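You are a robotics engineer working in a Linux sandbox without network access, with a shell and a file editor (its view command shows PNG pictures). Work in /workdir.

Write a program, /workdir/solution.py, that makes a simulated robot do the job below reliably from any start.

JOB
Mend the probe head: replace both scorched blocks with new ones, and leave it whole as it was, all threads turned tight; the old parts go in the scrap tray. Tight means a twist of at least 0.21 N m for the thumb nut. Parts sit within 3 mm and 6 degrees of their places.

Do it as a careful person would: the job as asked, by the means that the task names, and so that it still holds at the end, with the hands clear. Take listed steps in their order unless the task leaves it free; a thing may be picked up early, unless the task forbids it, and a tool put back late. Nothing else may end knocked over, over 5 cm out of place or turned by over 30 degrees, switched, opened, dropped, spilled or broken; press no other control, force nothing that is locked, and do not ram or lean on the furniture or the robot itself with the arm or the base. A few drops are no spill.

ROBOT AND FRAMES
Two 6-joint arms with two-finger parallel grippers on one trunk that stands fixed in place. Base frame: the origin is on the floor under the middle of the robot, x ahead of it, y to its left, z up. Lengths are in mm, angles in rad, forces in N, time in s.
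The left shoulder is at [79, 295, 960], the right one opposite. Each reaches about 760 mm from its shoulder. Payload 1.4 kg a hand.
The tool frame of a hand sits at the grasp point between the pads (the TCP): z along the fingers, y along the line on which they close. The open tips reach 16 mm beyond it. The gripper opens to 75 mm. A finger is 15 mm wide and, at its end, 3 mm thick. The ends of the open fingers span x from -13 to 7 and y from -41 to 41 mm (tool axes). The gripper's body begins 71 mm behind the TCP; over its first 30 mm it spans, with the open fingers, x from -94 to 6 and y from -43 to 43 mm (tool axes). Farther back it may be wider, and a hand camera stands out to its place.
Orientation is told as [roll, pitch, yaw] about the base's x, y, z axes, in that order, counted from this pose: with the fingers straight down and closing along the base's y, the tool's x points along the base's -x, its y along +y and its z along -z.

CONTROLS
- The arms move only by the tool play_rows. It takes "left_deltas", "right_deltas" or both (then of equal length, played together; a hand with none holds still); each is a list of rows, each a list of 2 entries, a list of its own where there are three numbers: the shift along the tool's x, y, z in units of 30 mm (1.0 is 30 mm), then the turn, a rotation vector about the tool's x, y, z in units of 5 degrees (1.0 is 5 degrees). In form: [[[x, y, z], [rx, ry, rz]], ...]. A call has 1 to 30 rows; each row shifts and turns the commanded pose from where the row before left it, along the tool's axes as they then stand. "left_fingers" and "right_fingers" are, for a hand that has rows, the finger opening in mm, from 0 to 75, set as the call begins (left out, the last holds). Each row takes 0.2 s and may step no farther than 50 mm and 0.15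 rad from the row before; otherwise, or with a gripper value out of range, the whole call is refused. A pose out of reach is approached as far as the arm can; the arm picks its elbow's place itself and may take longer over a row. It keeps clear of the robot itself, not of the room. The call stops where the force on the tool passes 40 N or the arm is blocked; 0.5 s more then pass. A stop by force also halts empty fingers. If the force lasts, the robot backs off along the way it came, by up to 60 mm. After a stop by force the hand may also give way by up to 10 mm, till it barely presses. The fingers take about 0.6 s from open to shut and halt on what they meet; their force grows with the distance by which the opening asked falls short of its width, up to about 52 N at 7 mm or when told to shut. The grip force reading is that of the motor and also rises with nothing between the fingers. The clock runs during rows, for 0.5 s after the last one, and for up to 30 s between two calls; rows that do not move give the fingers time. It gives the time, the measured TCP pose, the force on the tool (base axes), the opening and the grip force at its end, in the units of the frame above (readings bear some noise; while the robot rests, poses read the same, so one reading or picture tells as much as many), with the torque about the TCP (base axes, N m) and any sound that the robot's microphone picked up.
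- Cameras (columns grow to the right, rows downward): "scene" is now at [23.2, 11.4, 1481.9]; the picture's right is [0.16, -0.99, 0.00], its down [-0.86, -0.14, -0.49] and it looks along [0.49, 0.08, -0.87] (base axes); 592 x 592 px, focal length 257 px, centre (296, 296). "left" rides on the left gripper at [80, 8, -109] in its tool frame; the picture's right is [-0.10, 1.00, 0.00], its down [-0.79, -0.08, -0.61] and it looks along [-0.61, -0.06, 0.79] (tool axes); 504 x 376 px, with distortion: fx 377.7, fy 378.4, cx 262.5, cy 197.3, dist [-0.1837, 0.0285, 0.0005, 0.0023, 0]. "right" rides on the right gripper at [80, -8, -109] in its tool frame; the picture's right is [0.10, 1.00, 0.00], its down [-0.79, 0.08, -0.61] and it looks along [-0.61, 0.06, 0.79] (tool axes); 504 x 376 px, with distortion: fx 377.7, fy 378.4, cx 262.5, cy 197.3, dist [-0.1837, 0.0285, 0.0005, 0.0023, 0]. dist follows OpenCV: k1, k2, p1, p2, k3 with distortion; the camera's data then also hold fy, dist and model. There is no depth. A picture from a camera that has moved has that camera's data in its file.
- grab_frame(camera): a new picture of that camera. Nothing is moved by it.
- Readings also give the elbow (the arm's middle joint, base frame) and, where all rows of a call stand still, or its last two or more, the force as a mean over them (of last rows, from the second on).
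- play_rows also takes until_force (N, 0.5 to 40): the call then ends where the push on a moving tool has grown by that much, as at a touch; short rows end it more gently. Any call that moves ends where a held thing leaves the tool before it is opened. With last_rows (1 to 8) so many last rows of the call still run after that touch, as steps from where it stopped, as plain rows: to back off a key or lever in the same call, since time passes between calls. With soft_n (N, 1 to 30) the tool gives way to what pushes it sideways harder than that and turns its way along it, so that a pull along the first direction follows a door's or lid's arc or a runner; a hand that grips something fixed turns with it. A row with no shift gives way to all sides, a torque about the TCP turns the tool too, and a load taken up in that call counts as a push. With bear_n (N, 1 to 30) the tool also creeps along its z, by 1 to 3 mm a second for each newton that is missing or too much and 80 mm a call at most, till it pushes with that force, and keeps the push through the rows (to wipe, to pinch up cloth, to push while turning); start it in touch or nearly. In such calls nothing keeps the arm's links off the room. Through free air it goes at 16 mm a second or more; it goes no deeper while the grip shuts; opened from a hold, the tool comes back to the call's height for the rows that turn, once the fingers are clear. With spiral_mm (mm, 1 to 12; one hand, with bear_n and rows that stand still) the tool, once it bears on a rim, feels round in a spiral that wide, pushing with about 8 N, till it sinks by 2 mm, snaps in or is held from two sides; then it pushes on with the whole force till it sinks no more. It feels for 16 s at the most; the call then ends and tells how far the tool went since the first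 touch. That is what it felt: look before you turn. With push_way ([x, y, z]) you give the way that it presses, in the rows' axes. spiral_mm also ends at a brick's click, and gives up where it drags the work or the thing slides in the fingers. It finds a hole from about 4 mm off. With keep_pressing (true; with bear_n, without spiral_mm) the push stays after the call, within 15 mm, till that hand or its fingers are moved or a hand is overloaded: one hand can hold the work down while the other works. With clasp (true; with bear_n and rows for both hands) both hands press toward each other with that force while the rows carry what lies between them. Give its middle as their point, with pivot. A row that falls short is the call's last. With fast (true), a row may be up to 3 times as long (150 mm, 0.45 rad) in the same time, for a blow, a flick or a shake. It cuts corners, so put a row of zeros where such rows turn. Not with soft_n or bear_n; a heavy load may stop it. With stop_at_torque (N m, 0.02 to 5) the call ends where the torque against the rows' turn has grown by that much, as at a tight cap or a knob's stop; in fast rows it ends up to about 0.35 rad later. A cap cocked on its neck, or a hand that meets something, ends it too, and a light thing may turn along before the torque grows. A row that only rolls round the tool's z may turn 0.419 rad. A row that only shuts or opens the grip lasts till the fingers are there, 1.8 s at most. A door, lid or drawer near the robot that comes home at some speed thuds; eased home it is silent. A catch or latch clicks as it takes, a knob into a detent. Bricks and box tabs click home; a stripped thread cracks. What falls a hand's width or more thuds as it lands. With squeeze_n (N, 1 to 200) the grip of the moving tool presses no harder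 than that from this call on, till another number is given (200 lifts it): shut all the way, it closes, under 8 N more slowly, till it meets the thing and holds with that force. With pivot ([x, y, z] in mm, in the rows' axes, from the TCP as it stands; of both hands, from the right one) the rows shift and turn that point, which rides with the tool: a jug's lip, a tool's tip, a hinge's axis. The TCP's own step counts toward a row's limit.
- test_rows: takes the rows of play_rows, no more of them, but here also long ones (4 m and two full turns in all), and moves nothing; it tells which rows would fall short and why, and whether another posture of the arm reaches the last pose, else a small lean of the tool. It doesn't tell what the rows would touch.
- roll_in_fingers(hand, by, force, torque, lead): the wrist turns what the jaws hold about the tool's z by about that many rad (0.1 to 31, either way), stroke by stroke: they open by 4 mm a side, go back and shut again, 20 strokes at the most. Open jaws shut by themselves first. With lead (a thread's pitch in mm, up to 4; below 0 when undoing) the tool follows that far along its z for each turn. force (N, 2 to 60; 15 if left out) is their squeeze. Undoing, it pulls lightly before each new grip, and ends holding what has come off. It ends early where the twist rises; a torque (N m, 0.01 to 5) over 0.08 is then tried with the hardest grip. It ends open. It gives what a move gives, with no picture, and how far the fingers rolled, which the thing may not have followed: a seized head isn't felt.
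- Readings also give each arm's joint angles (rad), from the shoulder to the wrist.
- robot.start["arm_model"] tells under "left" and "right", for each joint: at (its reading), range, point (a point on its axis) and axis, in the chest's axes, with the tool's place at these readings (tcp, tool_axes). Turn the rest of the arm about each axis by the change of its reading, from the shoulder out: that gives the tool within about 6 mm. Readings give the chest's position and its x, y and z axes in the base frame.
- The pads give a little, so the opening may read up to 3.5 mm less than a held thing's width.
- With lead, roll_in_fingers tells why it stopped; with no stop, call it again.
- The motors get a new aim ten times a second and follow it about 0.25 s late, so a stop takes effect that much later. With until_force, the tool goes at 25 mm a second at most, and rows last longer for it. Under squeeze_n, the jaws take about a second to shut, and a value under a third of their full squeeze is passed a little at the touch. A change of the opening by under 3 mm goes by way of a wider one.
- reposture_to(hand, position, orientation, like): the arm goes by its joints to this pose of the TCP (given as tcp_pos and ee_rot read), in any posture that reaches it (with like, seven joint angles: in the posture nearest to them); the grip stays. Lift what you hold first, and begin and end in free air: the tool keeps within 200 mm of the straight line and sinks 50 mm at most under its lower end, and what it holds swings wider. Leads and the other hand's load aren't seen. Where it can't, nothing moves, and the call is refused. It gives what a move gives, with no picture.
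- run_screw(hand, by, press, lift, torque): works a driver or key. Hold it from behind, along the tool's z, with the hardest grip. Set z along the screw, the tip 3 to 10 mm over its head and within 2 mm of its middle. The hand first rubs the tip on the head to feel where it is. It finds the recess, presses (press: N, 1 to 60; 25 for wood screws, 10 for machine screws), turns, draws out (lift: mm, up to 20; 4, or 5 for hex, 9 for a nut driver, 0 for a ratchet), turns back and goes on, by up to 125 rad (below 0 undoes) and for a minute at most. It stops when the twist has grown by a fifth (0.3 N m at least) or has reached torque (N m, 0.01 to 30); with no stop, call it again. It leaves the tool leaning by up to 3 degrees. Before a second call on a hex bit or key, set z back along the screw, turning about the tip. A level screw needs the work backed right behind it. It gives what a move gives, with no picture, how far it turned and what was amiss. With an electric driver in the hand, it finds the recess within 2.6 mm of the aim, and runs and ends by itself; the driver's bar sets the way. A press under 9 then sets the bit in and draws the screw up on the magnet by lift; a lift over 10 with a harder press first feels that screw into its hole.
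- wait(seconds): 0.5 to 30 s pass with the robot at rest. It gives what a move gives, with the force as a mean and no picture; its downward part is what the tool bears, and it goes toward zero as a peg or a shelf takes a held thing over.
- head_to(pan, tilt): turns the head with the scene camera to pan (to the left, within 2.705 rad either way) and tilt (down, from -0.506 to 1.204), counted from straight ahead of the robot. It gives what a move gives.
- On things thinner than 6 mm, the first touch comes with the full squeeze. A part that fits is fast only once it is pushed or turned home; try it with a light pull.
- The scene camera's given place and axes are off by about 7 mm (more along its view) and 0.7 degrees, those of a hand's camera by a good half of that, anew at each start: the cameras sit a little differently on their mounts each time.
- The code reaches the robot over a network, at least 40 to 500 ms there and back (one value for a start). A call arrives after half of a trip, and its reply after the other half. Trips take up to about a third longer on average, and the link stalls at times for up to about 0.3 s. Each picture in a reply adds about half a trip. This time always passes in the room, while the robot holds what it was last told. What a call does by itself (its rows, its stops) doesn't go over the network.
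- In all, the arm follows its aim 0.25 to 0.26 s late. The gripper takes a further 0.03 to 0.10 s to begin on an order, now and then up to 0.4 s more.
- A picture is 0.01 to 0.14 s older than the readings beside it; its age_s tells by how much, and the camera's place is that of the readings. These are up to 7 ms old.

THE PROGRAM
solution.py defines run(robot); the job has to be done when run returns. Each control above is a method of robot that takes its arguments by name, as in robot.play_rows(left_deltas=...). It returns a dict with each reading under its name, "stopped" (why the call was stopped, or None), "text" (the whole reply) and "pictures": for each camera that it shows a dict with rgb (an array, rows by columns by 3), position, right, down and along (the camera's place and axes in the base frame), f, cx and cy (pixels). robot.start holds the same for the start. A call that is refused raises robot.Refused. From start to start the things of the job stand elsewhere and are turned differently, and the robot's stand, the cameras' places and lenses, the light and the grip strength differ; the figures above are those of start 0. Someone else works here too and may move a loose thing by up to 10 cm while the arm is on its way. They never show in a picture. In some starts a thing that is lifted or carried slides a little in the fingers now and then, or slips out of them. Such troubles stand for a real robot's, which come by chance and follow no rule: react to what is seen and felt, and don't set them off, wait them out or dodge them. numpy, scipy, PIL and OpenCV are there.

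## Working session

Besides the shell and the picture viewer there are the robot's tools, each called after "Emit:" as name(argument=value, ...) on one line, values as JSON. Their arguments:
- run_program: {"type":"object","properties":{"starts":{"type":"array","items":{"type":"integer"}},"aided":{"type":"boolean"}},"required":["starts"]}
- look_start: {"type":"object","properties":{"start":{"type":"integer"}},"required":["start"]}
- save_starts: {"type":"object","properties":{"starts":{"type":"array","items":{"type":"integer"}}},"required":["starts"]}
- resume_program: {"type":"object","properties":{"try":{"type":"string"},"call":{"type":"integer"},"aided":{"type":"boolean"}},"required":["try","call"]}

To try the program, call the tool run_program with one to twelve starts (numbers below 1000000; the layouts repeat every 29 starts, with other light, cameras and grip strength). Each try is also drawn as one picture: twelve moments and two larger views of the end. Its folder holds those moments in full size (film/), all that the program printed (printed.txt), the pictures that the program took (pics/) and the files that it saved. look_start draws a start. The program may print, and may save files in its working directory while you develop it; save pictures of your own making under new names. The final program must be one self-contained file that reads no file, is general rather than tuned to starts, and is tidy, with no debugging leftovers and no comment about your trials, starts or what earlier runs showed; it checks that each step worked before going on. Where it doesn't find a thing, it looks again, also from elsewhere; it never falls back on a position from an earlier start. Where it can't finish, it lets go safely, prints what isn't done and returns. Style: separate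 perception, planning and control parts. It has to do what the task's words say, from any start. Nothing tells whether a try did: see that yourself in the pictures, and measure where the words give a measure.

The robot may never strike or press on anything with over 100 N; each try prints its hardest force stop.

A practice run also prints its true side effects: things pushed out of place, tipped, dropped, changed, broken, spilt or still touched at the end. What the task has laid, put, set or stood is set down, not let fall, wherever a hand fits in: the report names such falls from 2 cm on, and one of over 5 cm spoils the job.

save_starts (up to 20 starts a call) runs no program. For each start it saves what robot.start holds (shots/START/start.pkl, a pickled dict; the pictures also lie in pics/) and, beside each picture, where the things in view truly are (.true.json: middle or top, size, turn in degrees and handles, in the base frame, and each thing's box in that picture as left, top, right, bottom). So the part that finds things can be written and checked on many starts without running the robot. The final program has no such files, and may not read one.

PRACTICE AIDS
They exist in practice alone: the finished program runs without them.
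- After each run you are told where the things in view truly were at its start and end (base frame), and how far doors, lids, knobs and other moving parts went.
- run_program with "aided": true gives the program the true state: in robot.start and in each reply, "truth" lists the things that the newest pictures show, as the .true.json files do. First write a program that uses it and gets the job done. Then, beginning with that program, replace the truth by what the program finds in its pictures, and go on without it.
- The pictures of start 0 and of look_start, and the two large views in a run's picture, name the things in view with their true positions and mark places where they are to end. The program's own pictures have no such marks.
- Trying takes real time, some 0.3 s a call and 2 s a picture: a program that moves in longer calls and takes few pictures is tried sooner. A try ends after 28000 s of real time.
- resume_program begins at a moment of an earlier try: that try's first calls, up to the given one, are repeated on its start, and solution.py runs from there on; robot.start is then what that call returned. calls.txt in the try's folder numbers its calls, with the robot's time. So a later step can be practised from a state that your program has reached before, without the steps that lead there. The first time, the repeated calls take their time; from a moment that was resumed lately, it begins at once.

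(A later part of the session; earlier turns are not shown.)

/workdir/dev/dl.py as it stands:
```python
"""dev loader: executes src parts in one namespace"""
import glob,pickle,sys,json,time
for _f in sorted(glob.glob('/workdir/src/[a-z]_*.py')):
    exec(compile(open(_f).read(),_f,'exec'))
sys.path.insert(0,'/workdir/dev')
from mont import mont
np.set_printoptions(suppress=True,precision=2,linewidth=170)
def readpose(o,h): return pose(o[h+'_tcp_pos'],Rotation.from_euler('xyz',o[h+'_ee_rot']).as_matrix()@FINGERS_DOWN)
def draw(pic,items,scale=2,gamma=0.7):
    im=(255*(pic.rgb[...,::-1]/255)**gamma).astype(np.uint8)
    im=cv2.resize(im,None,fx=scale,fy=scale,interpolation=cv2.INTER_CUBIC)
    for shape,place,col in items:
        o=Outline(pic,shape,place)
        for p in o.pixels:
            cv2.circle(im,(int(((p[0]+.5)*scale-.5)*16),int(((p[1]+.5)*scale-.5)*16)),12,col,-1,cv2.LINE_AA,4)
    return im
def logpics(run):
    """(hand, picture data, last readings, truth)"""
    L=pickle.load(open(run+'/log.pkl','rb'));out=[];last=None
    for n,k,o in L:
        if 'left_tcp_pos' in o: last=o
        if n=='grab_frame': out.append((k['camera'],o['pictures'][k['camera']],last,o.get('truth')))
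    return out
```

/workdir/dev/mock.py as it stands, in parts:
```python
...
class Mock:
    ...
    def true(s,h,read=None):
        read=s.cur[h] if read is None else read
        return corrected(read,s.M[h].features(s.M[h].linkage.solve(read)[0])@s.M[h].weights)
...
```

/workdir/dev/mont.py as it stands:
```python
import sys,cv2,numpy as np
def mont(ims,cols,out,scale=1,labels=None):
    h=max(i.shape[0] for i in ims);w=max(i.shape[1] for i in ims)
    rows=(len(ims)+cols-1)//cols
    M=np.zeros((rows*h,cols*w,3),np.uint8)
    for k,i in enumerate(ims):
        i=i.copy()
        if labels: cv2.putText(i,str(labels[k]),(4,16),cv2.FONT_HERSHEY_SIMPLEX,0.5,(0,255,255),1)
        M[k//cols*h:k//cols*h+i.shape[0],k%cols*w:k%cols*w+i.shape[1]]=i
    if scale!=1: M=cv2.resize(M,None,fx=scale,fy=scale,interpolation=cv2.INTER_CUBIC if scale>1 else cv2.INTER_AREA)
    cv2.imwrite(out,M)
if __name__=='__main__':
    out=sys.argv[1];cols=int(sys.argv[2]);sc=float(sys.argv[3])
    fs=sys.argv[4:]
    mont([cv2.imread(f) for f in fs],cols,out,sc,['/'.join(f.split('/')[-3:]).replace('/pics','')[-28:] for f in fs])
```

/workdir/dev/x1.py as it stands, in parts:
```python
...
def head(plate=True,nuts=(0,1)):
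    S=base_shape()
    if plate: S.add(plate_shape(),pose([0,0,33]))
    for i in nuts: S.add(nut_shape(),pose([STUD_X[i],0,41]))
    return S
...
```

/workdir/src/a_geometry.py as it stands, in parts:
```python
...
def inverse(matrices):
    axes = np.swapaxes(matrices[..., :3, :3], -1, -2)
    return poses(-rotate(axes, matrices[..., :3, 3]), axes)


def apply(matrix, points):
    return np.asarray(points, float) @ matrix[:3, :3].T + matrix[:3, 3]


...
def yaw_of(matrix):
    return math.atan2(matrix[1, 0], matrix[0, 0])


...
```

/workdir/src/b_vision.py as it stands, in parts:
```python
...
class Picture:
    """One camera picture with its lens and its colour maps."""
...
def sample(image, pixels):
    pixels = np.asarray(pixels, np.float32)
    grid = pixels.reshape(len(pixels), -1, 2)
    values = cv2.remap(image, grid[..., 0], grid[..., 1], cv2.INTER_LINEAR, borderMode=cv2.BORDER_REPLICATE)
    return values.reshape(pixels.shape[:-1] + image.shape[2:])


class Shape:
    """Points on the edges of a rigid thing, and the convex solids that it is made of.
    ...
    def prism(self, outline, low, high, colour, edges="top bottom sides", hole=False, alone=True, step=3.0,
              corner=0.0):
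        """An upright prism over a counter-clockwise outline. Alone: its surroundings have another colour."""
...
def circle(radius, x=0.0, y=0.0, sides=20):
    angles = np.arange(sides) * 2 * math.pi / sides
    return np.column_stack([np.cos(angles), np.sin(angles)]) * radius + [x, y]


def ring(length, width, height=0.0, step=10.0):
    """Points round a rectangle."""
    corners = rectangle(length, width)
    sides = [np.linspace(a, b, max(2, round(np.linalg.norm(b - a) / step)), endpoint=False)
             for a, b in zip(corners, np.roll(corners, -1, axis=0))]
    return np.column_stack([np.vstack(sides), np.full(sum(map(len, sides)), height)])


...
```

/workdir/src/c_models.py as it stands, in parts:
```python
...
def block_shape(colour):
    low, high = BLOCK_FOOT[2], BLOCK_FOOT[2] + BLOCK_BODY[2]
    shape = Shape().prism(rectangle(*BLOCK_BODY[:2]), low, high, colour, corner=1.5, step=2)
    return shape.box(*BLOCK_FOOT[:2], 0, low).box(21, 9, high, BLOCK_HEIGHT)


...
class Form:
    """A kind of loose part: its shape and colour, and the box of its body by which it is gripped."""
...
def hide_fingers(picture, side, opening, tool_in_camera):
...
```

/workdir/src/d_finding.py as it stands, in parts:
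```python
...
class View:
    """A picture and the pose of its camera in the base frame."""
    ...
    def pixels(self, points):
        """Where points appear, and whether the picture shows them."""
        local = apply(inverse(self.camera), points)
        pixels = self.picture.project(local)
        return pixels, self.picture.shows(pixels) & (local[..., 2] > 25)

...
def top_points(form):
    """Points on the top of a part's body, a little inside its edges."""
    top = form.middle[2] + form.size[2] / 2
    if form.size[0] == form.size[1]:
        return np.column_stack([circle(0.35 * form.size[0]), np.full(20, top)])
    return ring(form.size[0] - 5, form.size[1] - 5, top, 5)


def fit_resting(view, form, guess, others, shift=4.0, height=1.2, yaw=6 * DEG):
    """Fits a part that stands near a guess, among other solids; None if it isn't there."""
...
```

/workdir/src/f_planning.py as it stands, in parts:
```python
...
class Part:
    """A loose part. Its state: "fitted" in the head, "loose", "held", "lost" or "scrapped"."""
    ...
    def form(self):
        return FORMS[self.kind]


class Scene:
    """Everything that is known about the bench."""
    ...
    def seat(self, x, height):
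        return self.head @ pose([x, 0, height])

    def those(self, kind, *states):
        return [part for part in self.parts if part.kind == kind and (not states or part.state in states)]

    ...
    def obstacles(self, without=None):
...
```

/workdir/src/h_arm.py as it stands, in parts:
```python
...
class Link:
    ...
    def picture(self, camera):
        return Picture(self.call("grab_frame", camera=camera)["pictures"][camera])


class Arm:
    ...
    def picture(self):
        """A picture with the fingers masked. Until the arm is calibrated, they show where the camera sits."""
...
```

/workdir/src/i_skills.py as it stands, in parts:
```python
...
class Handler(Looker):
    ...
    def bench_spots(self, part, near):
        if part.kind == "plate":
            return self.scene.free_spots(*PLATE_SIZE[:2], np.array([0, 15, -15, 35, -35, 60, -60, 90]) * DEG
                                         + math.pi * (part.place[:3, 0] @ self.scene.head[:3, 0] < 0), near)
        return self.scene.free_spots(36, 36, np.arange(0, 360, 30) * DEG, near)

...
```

```bash
cd /workdir; cut -c1-130 runs/015_start0/trace.txt
```

```text
[70] t=136.7 r move n=3 f=None tcp [90.1 -1.4 84.3] lag [-0.1  1.9  2.5] [0.3 0.  0. ] F [0.8, 0.1, -0.3] Tz 0.01 w 41.1  
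[71] LOOK r  fixed=True [-0.8  2.  -0.2] [0.1  0.12 0.14]
      up dq [  2.   5. -16.  10.  -4.   2.] [ 607. 1158.  703. 1126. 2006. 1373.]
[72] t=139.7 r follow n=11 f=41 tcp [98.9 -2.5 85. ] lag [-0.1  0.1  1.6] [-0.1  0.3  0.3] F [-5.6, -1.8, -0.8] Tz -0.04 w 41.1  
[73] LOOK r  fixed=True [-7.1 -1.2 -6.8] [-0.69  1.3   0.11]
      high dq [  0.  21. -47.  29.  -3.  -6.] [  478.  1137.   743.  1102.  1150. -1331.]
[74] LOOK r  fixed=True [-2.6  1.4 -2.9] [-0.21  0.64  0.14]
      high dq [  0.  21. -46.  28.  -3.  -6.] [  478.  1138.   743.  1102.  1150. -1331.]
[75] t=142.8 r follow n=11 f=41 tcp [87.6 -0.5 86.1] lag [ 1.  -0.5  0.6] [-0.2  0.1 -0.2] F [-2.0, -0.9, -0.9] Tz 0.0 w 41.1  
[76] LOOK r  fixed=True [-2.3 -1.4 -3.4] [-0.37  0.61  0.04]
      low dq [ -2.  14. -29.  18.   2.   1.] [ 610. 1149.  716. 1118. 2000. 1374.]
[77] LOOK r  fixed=True [1.6 1.  0.9] [ 0.25 -0.15  0.01]
      low dq [ -1.  12. -20.  17.   2.   2.] [ 610. 1151.  706. 1119. 2000. 1373.]
[79] LOOK r  fixed=True [0.5 0.3 0.3] [ 0.08  0.09 -0.03]
      waited dq [ -1.  12. -20.  18.   2.   2.] [ 610. 1151.  707. 1119. 2000. 1373.]
[80] t=148.8 r follow n=11 f=41 tcp [99.  -2.1 86.9] lag [-0.5 -0.1 -0.3] [-0.   0.3  0.1] F [-3.2, -1.5, -0.5] Tz 0.01 w 41.1  
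[81] LOOK r  fixed=True [-6.7 -1.2 -6.2] [-0.6   1.3   0.15]
      high dq [ -1.  17. -34.  17.  -4.  -2.] [  479.  1142.   731.  1114.  1150. -1334.]
[82] LOOK r  fixed=True [-1.6  1.3 -2.4] [-0.11  0.48  0.11]
      high dq [ -1.  16. -30.  15.  -4.  -2.] [  478.  1143.   727.  1115.  1150. -1335.]
[83] t=151.9 r follow n=11 f=41 tcp [88.4  0.4 86.1] lag [-0.2 -0.6  0.6] [-0.4 -0.  -0.1] F [-3.3, -2.8, -0.4] Tz 0.03 w 41.1  
[84] LOOK r  fixed=True [-1.9 -0.7 -1.7] [-0.24  0.4  -0.  ]
      low dq [  0.   6. -13.   9.   5.   1.] [ 608. 1156.  699. 1127. 1997. 1374.]
[85] LOOK r  fixed=True [1.  0.9 0.8] [ 0.21 -0.1  -0.  ]
      low dq [ 0.  6. -8.  9.  5.  1.] [ 608. 1157.  695. 1128. 1997. 1374.]
[87] LOOK r  fixed=True [0.3 0.3 0.5] [0.18 0.03 0.04]
      waited dq [ 0.  6. -7.  9.  5.  1.] [ 609. 1157.  694. 1128. 1997. 1374.]
[88] t=158.7 r follow n=15 f=41 tcp [99.2 -0.8 87.5] lag [-1.5 -0.9 -0.9] [0.2 0.4 0.2] F [-4.1, -2.0, 0.2] Tz 0.0 w 41.1  
[89] LOOK r  fixed=True [-1.5  1.6  0.7] [-0.16  0.3  -0.04]
      high dq [-2.  7. -9.  9. -6. -5.] [  480.  1151.   706.  1122.  1153. -1332.]
[90] LOOK r  fixed=True [0.3 2.5 1. ] [-0.14  0.24  0.04]
      high dq [-2.  7. -8.  8. -7. -5.] [  480.  1151.   705.  1123.  1153. -1331.]
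[91] t=162.7 r follow n=15 f=41 tcp [88.6  0.9 88.6] lag [-0.6 -0.7 -2. ] [-0.4  0.2 -0.2] F [-3.6, -3.3, 0.1] Tz 0.02 w 41.1  
[92] LOOK r  fixed=True [ 0.6 -0.1  0.6] [ 0.1   0.04 -0.01]
      low dq [  1.  10. -11.   9.   4.   4.] [ 608. 1153.  697. 1127. 1998. 1370.]
[93] LOOK r  fixed=True [0.7 0.  0.2] [ 0.12  0.03 -0.02]
      low dq [  1.  10. -11.   9.   4.   4.] [ 608. 1152.  697. 1128. 1998. 1370.]
[95] LOOK r  fixed=True [ 0.7 -0.1  0.4] [0.12 0.03 0.  ]
      waited dq [  1.  10. -11.  10.   4.   4.] [ 608. 1152.  698. 1127. 1998. 1370.]
[96] t=166.7 r nudge n=2 f=None tcp [88.   1.4 95.3] lag [-0.6 -1.4 -0.6] [-0.3  0.  -0.2] F [3.5, 1.0, -0.2] Tz 0.04 w 41.1  
[97] LOOK r  fixed=True [ 0.6 -0.2  0.3] [ 0.08 -0.02 -0.01]
      [0. 0. 8.] dq [ 0. -2.  6. -1.  4.  4.] [ 609. 1163.  653. 1168. 1998. 1371.]
[98] t=167.9 r nudge n=2 f=None tcp [87.1 -1.1 85.3] lag [ 1.8 -0.5  1.6] [ 0.1 -0.5 -0.2] F [-0.1, -0.1, -1.1] Tz 0.02 w 41.1  
[99] LOOK r  fixed=True [ 0.2  0.  -0.3] [ 0.03  0.06 -0.01]
      [-0. -0. -8.] dq [-2. -3.  4. -7.  4.  1.] [ 610. 1166.  683. 1143. 1998. 1373.]
[100] t=169.3 r nudge n=3 f=None tcp [89.2  9.6 85.4] lag [ 0.7 -1.6  1.1] [-0.3  0.  -0.2] F [-3.4, -4.1, 0.6] Tz 0.02 w 41.1  
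[101] LOOK r  fixed=True [-6.2 -4.  -5. ] [-0.55  0.88 -0.05]
      [8 5 0] dq [ -2.  13. -30.  18.   4.   1.] [ 610. 1256.  506. 1222. 1998. 1373.]
[102] t=170.9 r nudge n=3 f=None tcp [87.2 -0.5 86.1] lag [ 1.3 -0.8  0.7] [-0.1 -0.4 -0.2] F [4.1, 2.7, -1.2] Tz 0.01 w 41.1  
[103] LOOK r  fixed=False [-0.3 -0.5  0.2] [-0.11  0.01 -0.04]
      [-8 -5  0] dq [-1. -2.  3. -6.  3.  1.] [ 610. 1165.  684. 1143. 1999. 1373.]
```

```bash
cd /workdir
cd dev; python mont.py ../v/a.png 2 1.6 ../runs/013_start0/pics/164_left.png ../runs/013_start0/pics/166_left.png ../runs/013_start0/pics/170_right.png ../runs/013_start0/pics/173_left.png; cut -c1-220 ../runs/013_start23/trace.txt | tail -14; cat ../runs/013_start23/printed.txt | tail
```

```text
[107] LOOK r put_down<set_aside<unscrew fixed=False [0. 0. 0.] [0. 0. 0.]
[108] t=217.3 r move<put_down<set_aside<unscrew n=2 f=None tcp [106.3 107.8  27.4] lag [ 0.1  1.2 -1. ] [-0.1  0.2  0.1] F [-2.7, 0.1, 0.3] Tz -0.01 w 28.5 load [106.2 107.9   6. ] 
[109] t=218.5 r nudge<put_down<set_aside<unscrew n=3 f=None tcp [106.5 107.4  21.2] lag [ 0.5  1.4 -3.3] [-0.1 -0.1  0.1] F [-1.1, 0.5, 2.6] Tz -0.04 w 28.5 load [106.4 107.4  -0.2] 
[110] t=219.5 r set_fingers<let_go<put_down<set_aside<unscrew n=1 f=37.5 tcp [107.5 107.4  19.9] lag [ 0.5  2.4 -2. ] [-0.1 -0.2  0.4] F [-1.4, 0.4, 1.8] Tz -0.01 w 37.8  
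[111] t=220.8 r nudge<let_go<put_down<set_aside<unscrew n=3 f=None tcp [107.1 107.2  41.6] lag [0.7 2.1 2.2] [-0.1 -0.2  0.2] F [1.2, -0.5, -1.1] Tz -0.01 w 37.8  
CHECKPOINT right nut call 111
[112] t=223.8 r follow<go<travel<pick<remove_plate n=11 f=64.0 tcp [-3.9  1.2 90.1] lag [-1.2  1.1 -1.7] [-0.4  0.1 -0.3] F [1.6, -0.3, -1.2] Tz 0.0 w 63.7  
[113] LOOK r pick<remove_plate fixed=True [0.1 0.4 0.5] [ 0.26  0.19 -0.07]
[114] t=225.4 r move<take<pick<remove_plate n=2 f=64.0 tcp [-2.8 -0.1 63.7] lag [ 0.1  0.4 -2.9] [-0.6 -0.1  0.1] F [0.1, 0.2, 0.8] Tz -0.06 w 63.7  
[115] t=226.5 r nudge<take<pick<remove_plate n=2 f=None tcp [-2.4 -0.2 51.4] lag [ 0.2  0.8 -2. ] [-0.2 -0.1  0.2] F [0.9, 0.8, 0.7] Tz -0.01 w 63.7  
[116] t=227.3 r nudge<settle<take<pick<remove_plate n=1 f=None tcp [-2.4  0.1 51.5] lag [-0.   1.5 -0.8] [-0.3 -0.1  0.2] F [-1.1, -0.1, 0.4] Tz -0.01 w 63.7  
[117] t=228.2 r nudge<settle<take<pick<remove_plate n=1 f=None tcp [-4.  -0.4 52.2] lag [ 0.3  0.8 -0.3] [-0.3  0.1  0.1] F [1.0, 0.4, -1.3] Tz -0.01 w 63.7  
[118] t=229.7 r set_fingers<take<pick<remove_plate n=1 f=0 tcp [-3.2 -0.  52.4] lag [-0.1  1.5 -0.5] [-0.4 -0.1  0.3] F [-0.7, 0.0, -0.3] Tz -0.02 w 51.2  
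[119] t=231.1 r nudge<lift<take<pick<remove_plate n=4 f=None tcp [-4.2  1.2 75.6] lag [-1.4  0.7  0.3] [-0.2 -0.   0. ] F [0.4, 0.7, -1.7] Tz -0.02 w 51.2 load [-1.3  1.2 56.5] 
    ~~~~~~~~~~~~~^^^^^^^^^^^^^^^^^^^^^^^^^^^^^^^^^^^^^^^^^^^^^^^^^^^^
  File "/workdir/src/i_skills.py", line 279, in put_down
    self.travel(arm, shifted(place, UP * 18) @ inverse(arm.hold))
    ~~~~~~~~~~~^^^^^^^^^^^^^^^^^^^^^^^^^^^^^^^^^^^^^^^^^^^^^^^^^^
  File "/workdir/src/i_skills.py", line 34, in travel
    self.go(arm, goal, fingers)
    ~~~~~~~^^^^^^^^^^^^^^^^^^^^
  File "/workdir/src/i_skills.py", line 40, in go
    raise Trouble(f"there is no free way for the {arm.side} hand")
dl.Trouble: there is no free way for the right hand
```

View /workdir/v/a.png

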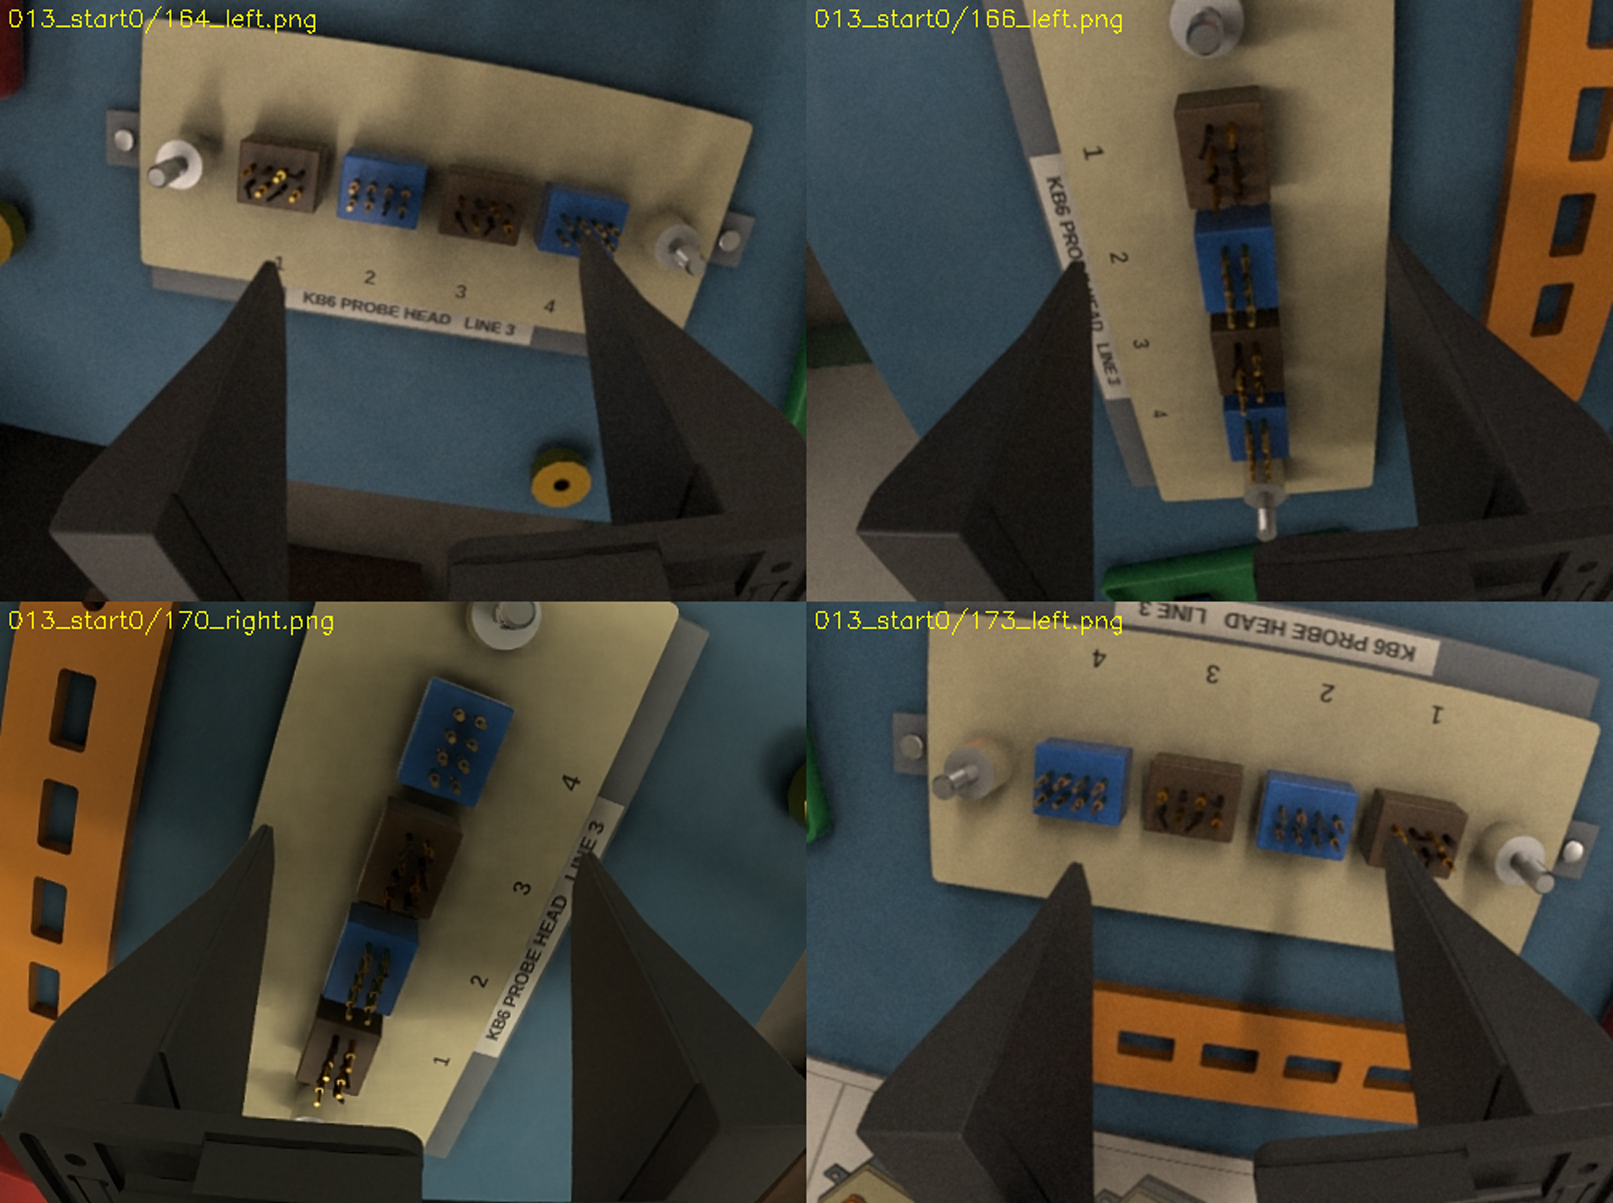

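```bash
cd /workdir/dev; cat > a_tmp.py <<'E'
from dl import *
L=pickle.load(open('../runs/013_start0/log.pkl','rb'));N=pickle.load(open('../runs/013_start0/notes.pkl','rb'))
COLOURS['brown']=((0.3,-0.33),(0.16,0.2))
F={'old':Form(block_shape("brown"), "brown", BLOCK_BODY, BLOCK_FOOT[2], BLOCK_HEIGHT, (3.0, 6.5), (1, 0)),'new':FORMS['new']}
ims=[]
for n in (131,133,136,139):
    v=N[n];pic=Picture(L[v['i']][2]['pictures'][v['side']]);hide_fingers(pic,v['side'],v['opening'],v['tic']);V=View(pic,v['camera'])
    S=Scene(v['head']);S.parts=[Part(a,b,P,P if c=='fitted' else None) for a,b,c,P,e in v['parts']]
    items=[]
    for p,k in zip(S.parts[3:],('old','new','old','new')):
        px,sh=V.pixels(apply(p.place,top_points(F[k])));c=sample(pic.chroma,px[sh]);rgb=sample(pic.smooth,px[sh])
        fit=fit_resting(V,F[k],p.place,S.obstacles(p))
        print(n,p.name,np.median(c,0),c.std(0),np.median(rgb,0),fit and ((inverse(v['head'])@fit.place)[:3,3].round(1),round(yaw_of(inverse(v['head'])@fit.place)/DEG,1),round(fit.support,2)))
        items.append((F[k].shape,inverse(V.camera)@p.place,(0,255,0)))
    px,sh=V.pixels(apply(v['head'],ring(200,70,15)));print('   beige',np.median(sample(pic.chroma,px[sh]),0),np.median(sample(pic.smooth,px[sh]),0))
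    for x in STUD_X: items.append((Shape().prism(circle(4),33,51,'grey').prism(circle(8),15,33,'grey'),inverse(V.camera)@S.seat(x,0),(0,0,255)))
    ims.append(draw(pic,items,2)[:620])
mont(ims,2,'../v/a.png')
E
python a_tmp.py
```

```text
131 block 1 [ 0.2 -0.2] [0.04 0.12] [78.73 63.38 50.91] (array([-57.8,  -0.7,   6.2]), 0.9, 0.68)
131 block 2 [-0.29  0.35] [0.14 0.06] [52.55 69.46 97.51] None
131 block 3 [ 0.27 -0.33] [0.03 0.04] [48.88 36.13 24.36] (array([18.4,  0. ,  7.5]), 0.4, 0.6)
131 block 4 [-0.45  0.39] [0.17 0.16] [31.02 49.94 74.73] None
   beige [ 0.12 -0.28] [132.14 115.13  84.95]
133 block 1 [ 0.28 -0.34] [0.02 0.09] [56.93 41.97 28.66] (array([-56.,   0.,   7.]), 0.4, 0.69)
133 block 2 [-0.57  0.44] [0.16 0.12] [24.   46.41 73.25] (array([-18.2,  -0. ,   6.6]), -0.0, 0.7)
133 block 3 [ 0.29 -0.39] [0.03 0.13] [41.73 29.72 19.18] (array([19.2,  0. ,  7.1]), -0.1, 0.67)
133 block 4 [-0.42  0.37] [0.21 0.18] [27.28 44.06 62.8 ] (array([57.1,  0.1,  7. ]), -0.1, 0.74)
   beige [ 0.13 -0.31] [123.01 107.64  79.04]
136 block 1 [ 0.18 -0.29] [0.08 0.17] [78.59 65.54 47.27] (array([-56.1,   0.2,   7.5]), -0.2, 0.74)
136 block 2 [-0.37  0.29] [0.23 0.25] [27.93 40.15 54.44] None
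136 block 3 [ 0.28 -0.57] [0.03 0.08] [28.76 20.96 10.38] (array([19.6,  0. ,  6.7]), 0.3, 0.69)
136 block 4 [-0.58  0.34] [0.05 0.02] [19.79 38.25 55.37] (array([58.1, -0.1,  7.2]), -0.1, 0.76)
   beige [ 0.09 -0.36] [96.38 87.23 58.48]
139 block 1 [ 0.26 -0.29] [0.04 0.12] [73.57 56.49 41.17] (array([-57.7,   0.6,   6.7]), -0.8, 0.69)
139 block 2 [-0.47  0.42] [0.1  0.04] [ 44.38  72.65 109.29] (array([-19.2,   0.4,   6.7]), -0.5, 0.56)
139 block 3 [ 0.28 -0.34] [0.03 0.06] [62.9  46.76 31.92] (array([18.9,  0.6,  6.4]), -0.0, 0.61)
139 block 4 [-0.54  0.43] [0.18 0.15] [36.15 62.96 99.16] None
   beige [ 0.12 -0.29] [148.76 130.93  96.44]
```

View /workdir/v/a.png

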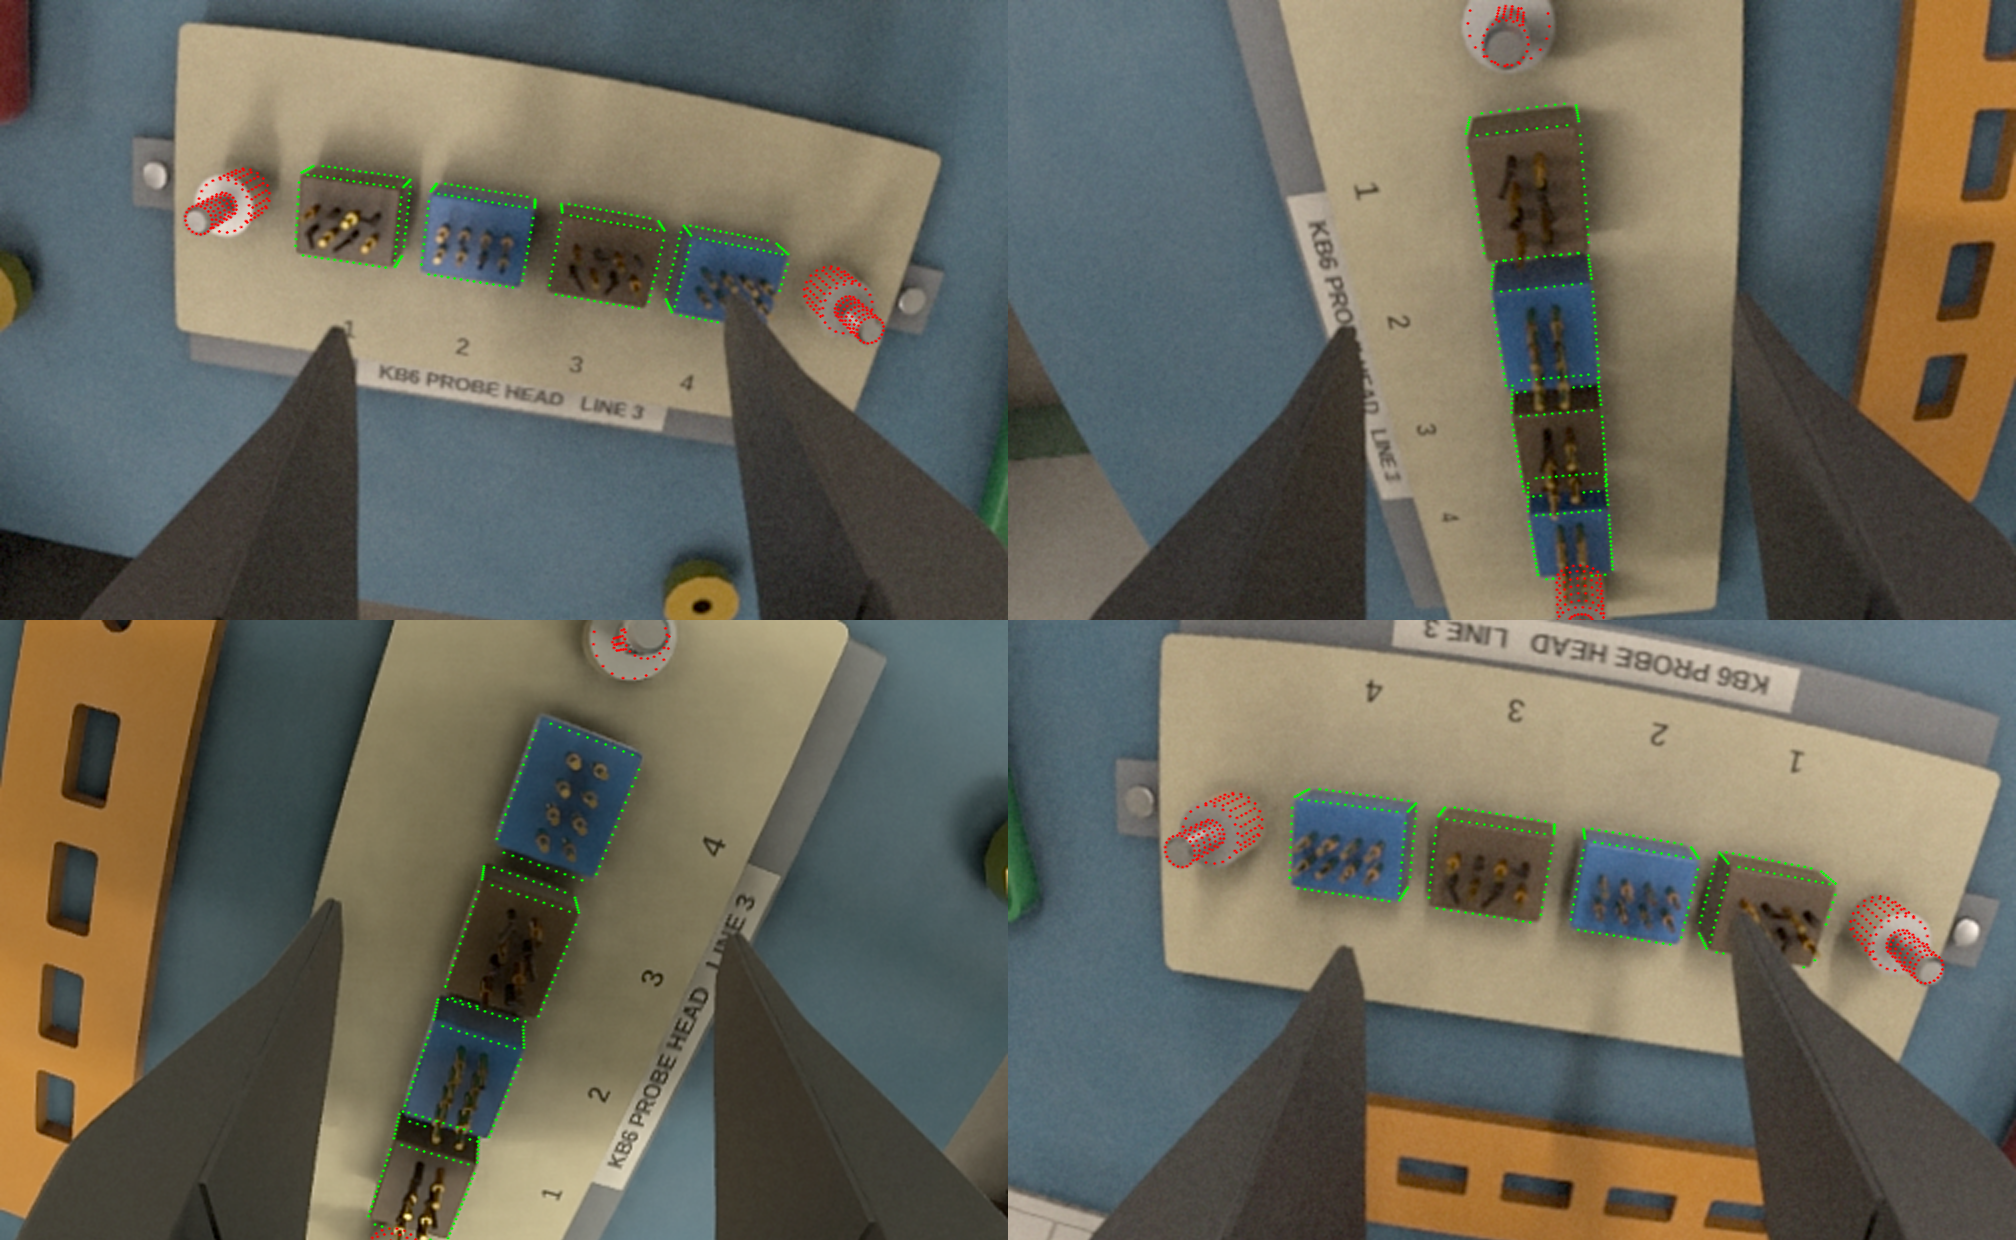

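```bash
cd /workdir/dev; cat truths.py plan1.py | head -70; python - <<'E'
import json
print(json.dumps(json.load(open('/workdir/shots/0/pics/000_right.true.json')))[:900])
E
```

```text
from dl import *
def truths(s):
    T={}
    for c in ['scene','left','right']:
        for t in json.load(open(f'/workdir/shots/{s}/pics/000_{c}.true.json'))['things']:
            if 'centre' in t: T[(t['name'],tuple(t['centre']))]=t
    for r in glob.glob(f'/workdir/runs/012_start{s}'):
        for h,dd,last,tr in logpics(r):
            for t in tr or []:
                if 'centre' in t: T[(t['name'],tuple(t['centre']))]=t
    return [T[k] for k in sorted(T)]
if __name__=='__main__':
  for s in range(29):
    out=[]
    for t in truths(s):
        if t['name'] in('thumb nut','scorched block'): continue
        if t['name']=='probe block' and t['centre'][2]>745: continue
        out.append(f"{t['name'][:7]} {int(t['centre'][0])},{int(t['centre'][1])},{t.get('yaw')}")
    print(s,' | '.join(out))
from truths import *
def models_of(s):
    d=pickle.load(open(f'/workdir/shots/{s}/start.pkl','rb'))
    chest=pose(d["chest position"], Rotation.from_matrix(np.transpose(d["chest axes"])).as_matrix())
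    return [ArmModel(h,Linkage(d['arm_model'][h],chest)) for h in('left','right')]
def scene_of(s):
    T=truths(s);up=lambda t,z=720:upright([*t['centre'][:2],z],t['yaw']*DEG)
    g=lambda n:[t for t in T if t['name']==n]
    S=Scene(up(g('guard plate')[0]))
    if g('leaflet'): S.leaflet=up(g('leaflet')[0])
    else: S.leaflet=S.head@pose([0,240,0])
    S.trays['red']=up(g('scrap tray')[0])
    if g('green spares tray'): S.trays['green']=up(g('green spares tray')[0])
    P=lambda n,k,x,z:Part(n,k,S.seat(x,z),S.seat(x,z))
    S.parts=[P('nutA','nut',-94,41),P('nutB','nut',94,41),P('plate','plate',0,33)]+[P(f'b{i}','old' if i%2==0 else 'new',x,8) for i,x in enumerate(SOCKET_X)]
    S.parts+=[Part('spare','new',up(t,724)) for t in g('probe block') if t['centre'][2]<745]
    L=apply(inverse(S.head),S.bench.cells)
    S.bench.set((L[...,1]>-200)&(L[...,1]<400)&(L[...,0]<470)&(S.bench.cells[...,0]>185))
    return S
def gs(g): return None if g is None else f"{g.side[0]} yaw{math.degrees(yaw_of(g.tool@pose(axes=FINGERS_DOWN))):.0f} t{math.degrees(math.acos(-g.tool[2,2])):.0f} w{g.width:.0f} sk{g.skew/DEG:.0f} c{g.cost:.1f}"
if __name__=='__main__':
  for s in [int(a) for a in sys.argv[1:]] or range(29):
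    M=models_of(s);S=scene_of(s);t0=time.time();out=[]
    for n in S.those('nut'):
        k=plan_strokes(M,S,n);out.append(k and f'{k.side[0]} t{k.tilt/DEG:.0f} {k.low/DEG:.0f}+{(k.high-k.low)/DEG:.0f}')
    t1=time.time()
    S.parts=S.parts[2:]
    pl=S.parts[0]
    out.append(gs(best_hop(M,S,pl,S.free_spots(224,52,np.array([0,20,-20,45,-45,90])*DEG,pl.place[:3,3]))))
    t2=time.time()
    S.parts=S.parts[1:]
    olds=S.those('old');S.parts=[p for p in S.parts if p.kind!='old']
    for p in S.those('new','loose'):
        seats=np.array([o.seat@upright([0,0,0],y) for o in olds for y in(0,math.pi)])
        g=best_hop(M,S,p,(seats,np.zeros(4)),straight_only=True)
        r=np.linalg.norm(p.place[:2,3]-[60,-300])
        if g is None: out.append(f'r{r:.0f} STAGE '+str(gs(best_hop(M,S,p,S.free_spots(34,34,np.arange(0,360,30)*DEG,S.head[:3,3])))))
        else: out.append(f'r{r:.0f} '+gs(g))
    print(s,' | '.join(map(str,out)),np.round([t1-t0,t2-t1,time.time()-t2],1))
{"time_s": 0.0, "things": [{"name": "guard plate", "centre": [460.0, 35.0, 757.0], "size": [224.0, 52.0, 8.0], "yaw": -45.0, "tilt": 0, "foot_top_z": [753.0, 761.0], "box": [300, 128, 494, 257]}, {"name": "probe block", "centre": [592.0, -173.0, 743.0], "size": [30.0, 24.0, 38.0], "yaw": 57.0, "tilt": 0, "foot_top_z": [724.0, 762.0], "box": [188, 247, 219, 280]}, {"name": "probe block", "centre": [446.0, 49.0, 747.0], "size": [30.0, 24.0, 38.0], "yaw": -45.0, "tilt": 0, "foot_top_z": [728.0, 766.0], "box": [401, 187, 423, 203]}, {"name": "probe block", "centre": [622.0, -98.0, 743.0], "size": [30.0, 24.0, 38.0], "yaw": 129.0, "tilt": 0, "foot_top_z": [724.0, 762.0], "box": [244, 269, 273, 301]}, {"name": "probe block", "centre": [500.0, -5.0, 747.0], "size": [30.0, 24.0, 38.0], "yaw": -45.0, "tilt": 0, "foot_top_z":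 [728.0, 766.0], "box": [341, 222, 357, 240]}, {"name": "thumb nut", "cen
```

```bash
cd /workdir/dev; cat > a_tmp.py <<'E'
from dl import *
import os
def items():
    for s in range(29):
        d=pickle.load(open(f'/workdir/shots/{s}/start.pkl','rb'))
        for c in('left','right','scene'): yield f's{s}{c[0]}',d['pictures'][c],json.load(open(f'/workdir/shots/{s}/pics/000_{c}.true.json'))['things']
    for r in sorted(glob.glob('../runs/013_start*')):
        for j,(h,dd,last,tr) in enumerate(logpics(r)): yield r[-3:]+h[0]+str(j),dd,tr or []
im=np.full((700,900,3),255,np.uint8)
X=lambda c:(int(700+c[0]*500),int(450-c[1]*500))
cv2.line(im,X((-1.4,0)),X((.4,0)),(200,)*3);cv2.line(im,X((0,-.5)),X((0,.9)),(200,)*3)
for name,d,T in items():
    if name[0]=='s' and name[-1]=='s': continue
    pic=Picture(d);ch=pic.chroma.reshape(-1,2);m=np.array([-.42,.22])
    for w in(.3,.2,.12,.12):
        k=np.linalg.norm(ch-m,axis=1)<w
        if k.sum()<50: break
        m=np.median(ch[k],0)
    if k.mean()<.08: continue
    cv2.circle(im,X(m),2,(0,150,0),-1)
    for t in T:
        if t['name']=='probe block' and t['centre'][2]<745 and 'box' in t:
            a,b,c,e=t['box']
            if min(c-a,e-b)<18: continue
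            q=pic.chroma[b:e,a:c].reshape(-1,2);o=np.argsort(-q[:,1])[len(q)//20:len(q)//4];v=np.median(q[o],0)
            if v[1]>m[1]+.04: cv2.circle(im,X(v),3,(255,0,0),-1);cv2.line(im,X(v),X(m),(220,200,200));print(name,m,v,v-m)
cv2.imwrite('../v/a.png',im)
E
python a_tmp.py | awk 'NR%3==0'
```

```text
s0r [-0.32  0.07] [-0.72  0.33] [-0.41  0.27]
s2r [-0.34  0.19] [-0.64  0.46] [-0.3   0.27]
s3r [-0.36  0.22] [-0.84  0.51] [-0.48  0.29]
s5l [-0.4   0.22] [-1.01  0.45] [-0.61  0.23]
s6r [-0.34  0.2 ] [-0.78  0.48] [-0.44  0.29]
s7l [-0.33  0.17] [-0.74  0.33] [-0.41  0.16]
s8r [-0.37  0.15] [-0.93  0.45] [-0.56  0.29]
s9r [-0.4   0.23] [-0.74  0.51] [-0.34  0.28]
s11r [-0.27  0.13] [-0.64  0.43] [-0.36  0.3 ]
s12r [-0.4   0.22] [-0.7   0.51] [-0.3  0.3]
s14r [-0.37  0.23] [-0.64  0.51] [-0.27  0.28]
s15l [-0.33  0.18] [-0.93  0.38] [-0.6  0.2]
s17r [-0.36  0.18] [-0.7   0.48] [-0.34  0.31]
s20r [-0.38  0.22] [-0.65  0.51] [-0.28  0.28]
s21r [-0.36  0.17] [-0.75  0.45] [-0.39  0.28]
s24r [-0.29  0.15] [-0.55  0.41] [-0.25  0.26]
s27r [-0.39  0.19] [-0.86  0.47] [-0.47  0.27]
s28r [-0.34  0.14] [-0.76  0.43] [-0.42  0.29]
numpy/_core/fromnumeric.py:3860: RuntimeWarning: Mean of empty slice.
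  return _methods._mean(a, axis=axis, dtype=dtype,
numpy/_core/_methods.py:136: RuntimeWarning: invalid value encountered in divide
  ret = um.true_divide(
```

View /workdir/v/a.png

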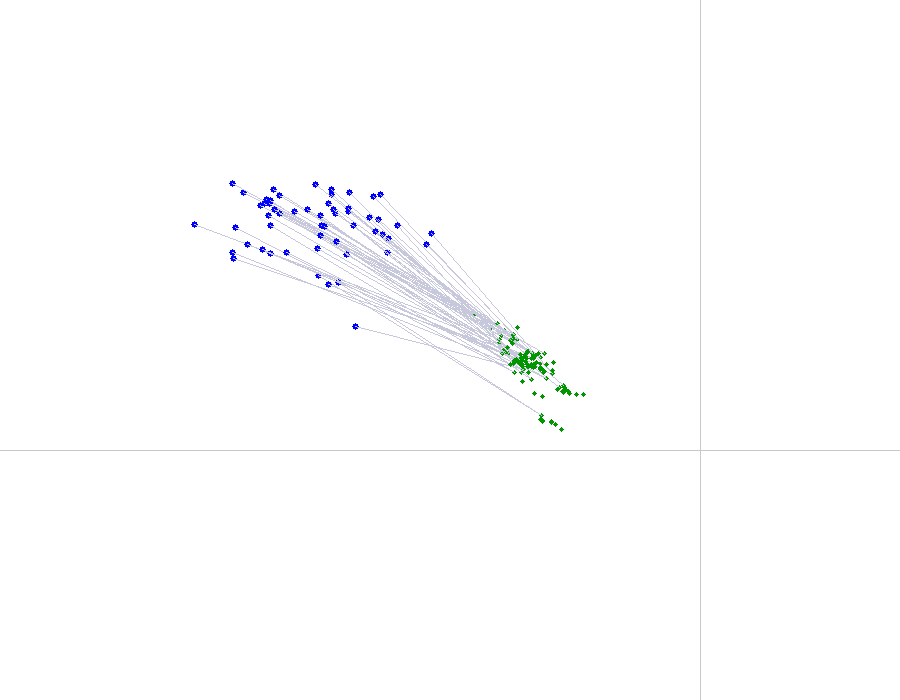

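```bash
cd /workdir/dev; cat > a_tmp.py <<'E'
from dl import *
for s,ck in((23,111),(2,None)):
    import os
    f=sorted(glob.glob(f'../runs/013_start{s}/ck_*.pkl'),key=lambda x:int(x.split('_')[-1][:-4]))[-1]
    import __main__;sys.modules['dl']=sys.modules['dl']
    J,n=pickle.load(open(f,'rb'));S=J.scene;H=inverse(S.head)
    print(s,'head',S.head[:3,3],yaw_of(S.head)/DEG,'leaflet',(H@S.leaflet)[:3,3],yaw_of(H@S.leaflet)/DEG,[(c,(H@t)[:3,3].round(),round(yaw_of(H@t)/DEG)) for c,t in S.trays.items()],[(p.name,(H@p.place)[:3,3].round()) for p in S.parts[:2]])
    pl=S.those('plate')[0];T=J.bench_spots(pl,pl.seat[:3,3]);print(len(T[0]),[((H@t)[:2,3].round(),round(yaw_of(H@t)/DEG),round(c,1)) for t,c in zip(T[0][:6],T[1])])
    im=np.dstack([S.bench.bare*120]*3).astype(np.uint8);im=cv2.resize(im,None,fx=3,fy=3,interpolation=cv2.INTER_NEAREST)
    px=lambda p:(int((p[1]+800)/4*3),int((p[0]-100)/4*3))
    for sh,P in [(BASE,S.head),(LEAFLET,S.leaflet)]+[(TRAYS[c],t) for c,t in S.trays.items()]+[(p.form.shape,p.place) for p in S.parts[:2]]:
        for p in apply(P,sh.points): cv2.circle(im,px(p),1,(0,255,255),-1)
    for t in T[0]: cv2.circle(im,px(t[:3,3]),2,(0,0,255),-1)
    cv2.imwrite(f'../v/b{s}.png',im[::-1,::-1])
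E
python a_tmp.py; python mont.py ../v/a.png 1 1 ../v/b23.png ../v/b2.png; ls ../runs/013_start23/pics | grep scene.png; ls ../runs/013_start2/pics | grep scene.png
```

```text
23 head [ 305.   -290.83  720.  ] -89.92616869889645 leaflet [ 35.14 243.72  -0.  ] 15.341822465501927 [('red', array([-248.,  -40.,   -0.]), -169), ('green', array([201., -30.,  -0.]), -11)] [('left nut', array([-208.,  110.,    0.])), ('right nut', array([106., 107.,   0.]))]
111 [(array([-300.,  168.]), 60, np.float64(2.3)), (array([-300.,  156.]), 60, np.float64(2.3)), (array([-285.,  192.]), 90, np.float64(2.3)), (array([-300.,  180.]), 60, np.float64(2.3)), (array([-285.,  204.]), 90, np.float64(2.3)), (array([-300.,  192.]), 60, np.float64(2.4))]
2 head [505.52 -41.41 720.  ] -92.0225781887365 leaflet [113.49 213.39   0.  ] 6.061221183296112 [('red', array([-205.,   51.,    0.]), -9), ('green', array([263.,  11.,   0.]), -171)] [('left nut', array([-119., -120.,    0.])), ('right nut', array([  90., -119.,    0.]))]
258 [(array([-285.,  -84.]), -15, np.float64(2.0)), (array([-285.,  -96.]), 0, np.float64(2.0)), (array([-285.,  -96.]), -15, np.float64(2.0)), (array([-285., -108.]), 0, np.float64(2.0)), (array([-285., -120.]), 0, np.float64(2.1)), (array([-300.,  -84.]), -15, np.float64(2.1))]
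000_scene.png
005_scene.png
010_scene.png
012_scene.png
014_scene.png
019_scene.png
000_scene.png
005_scene.png
```

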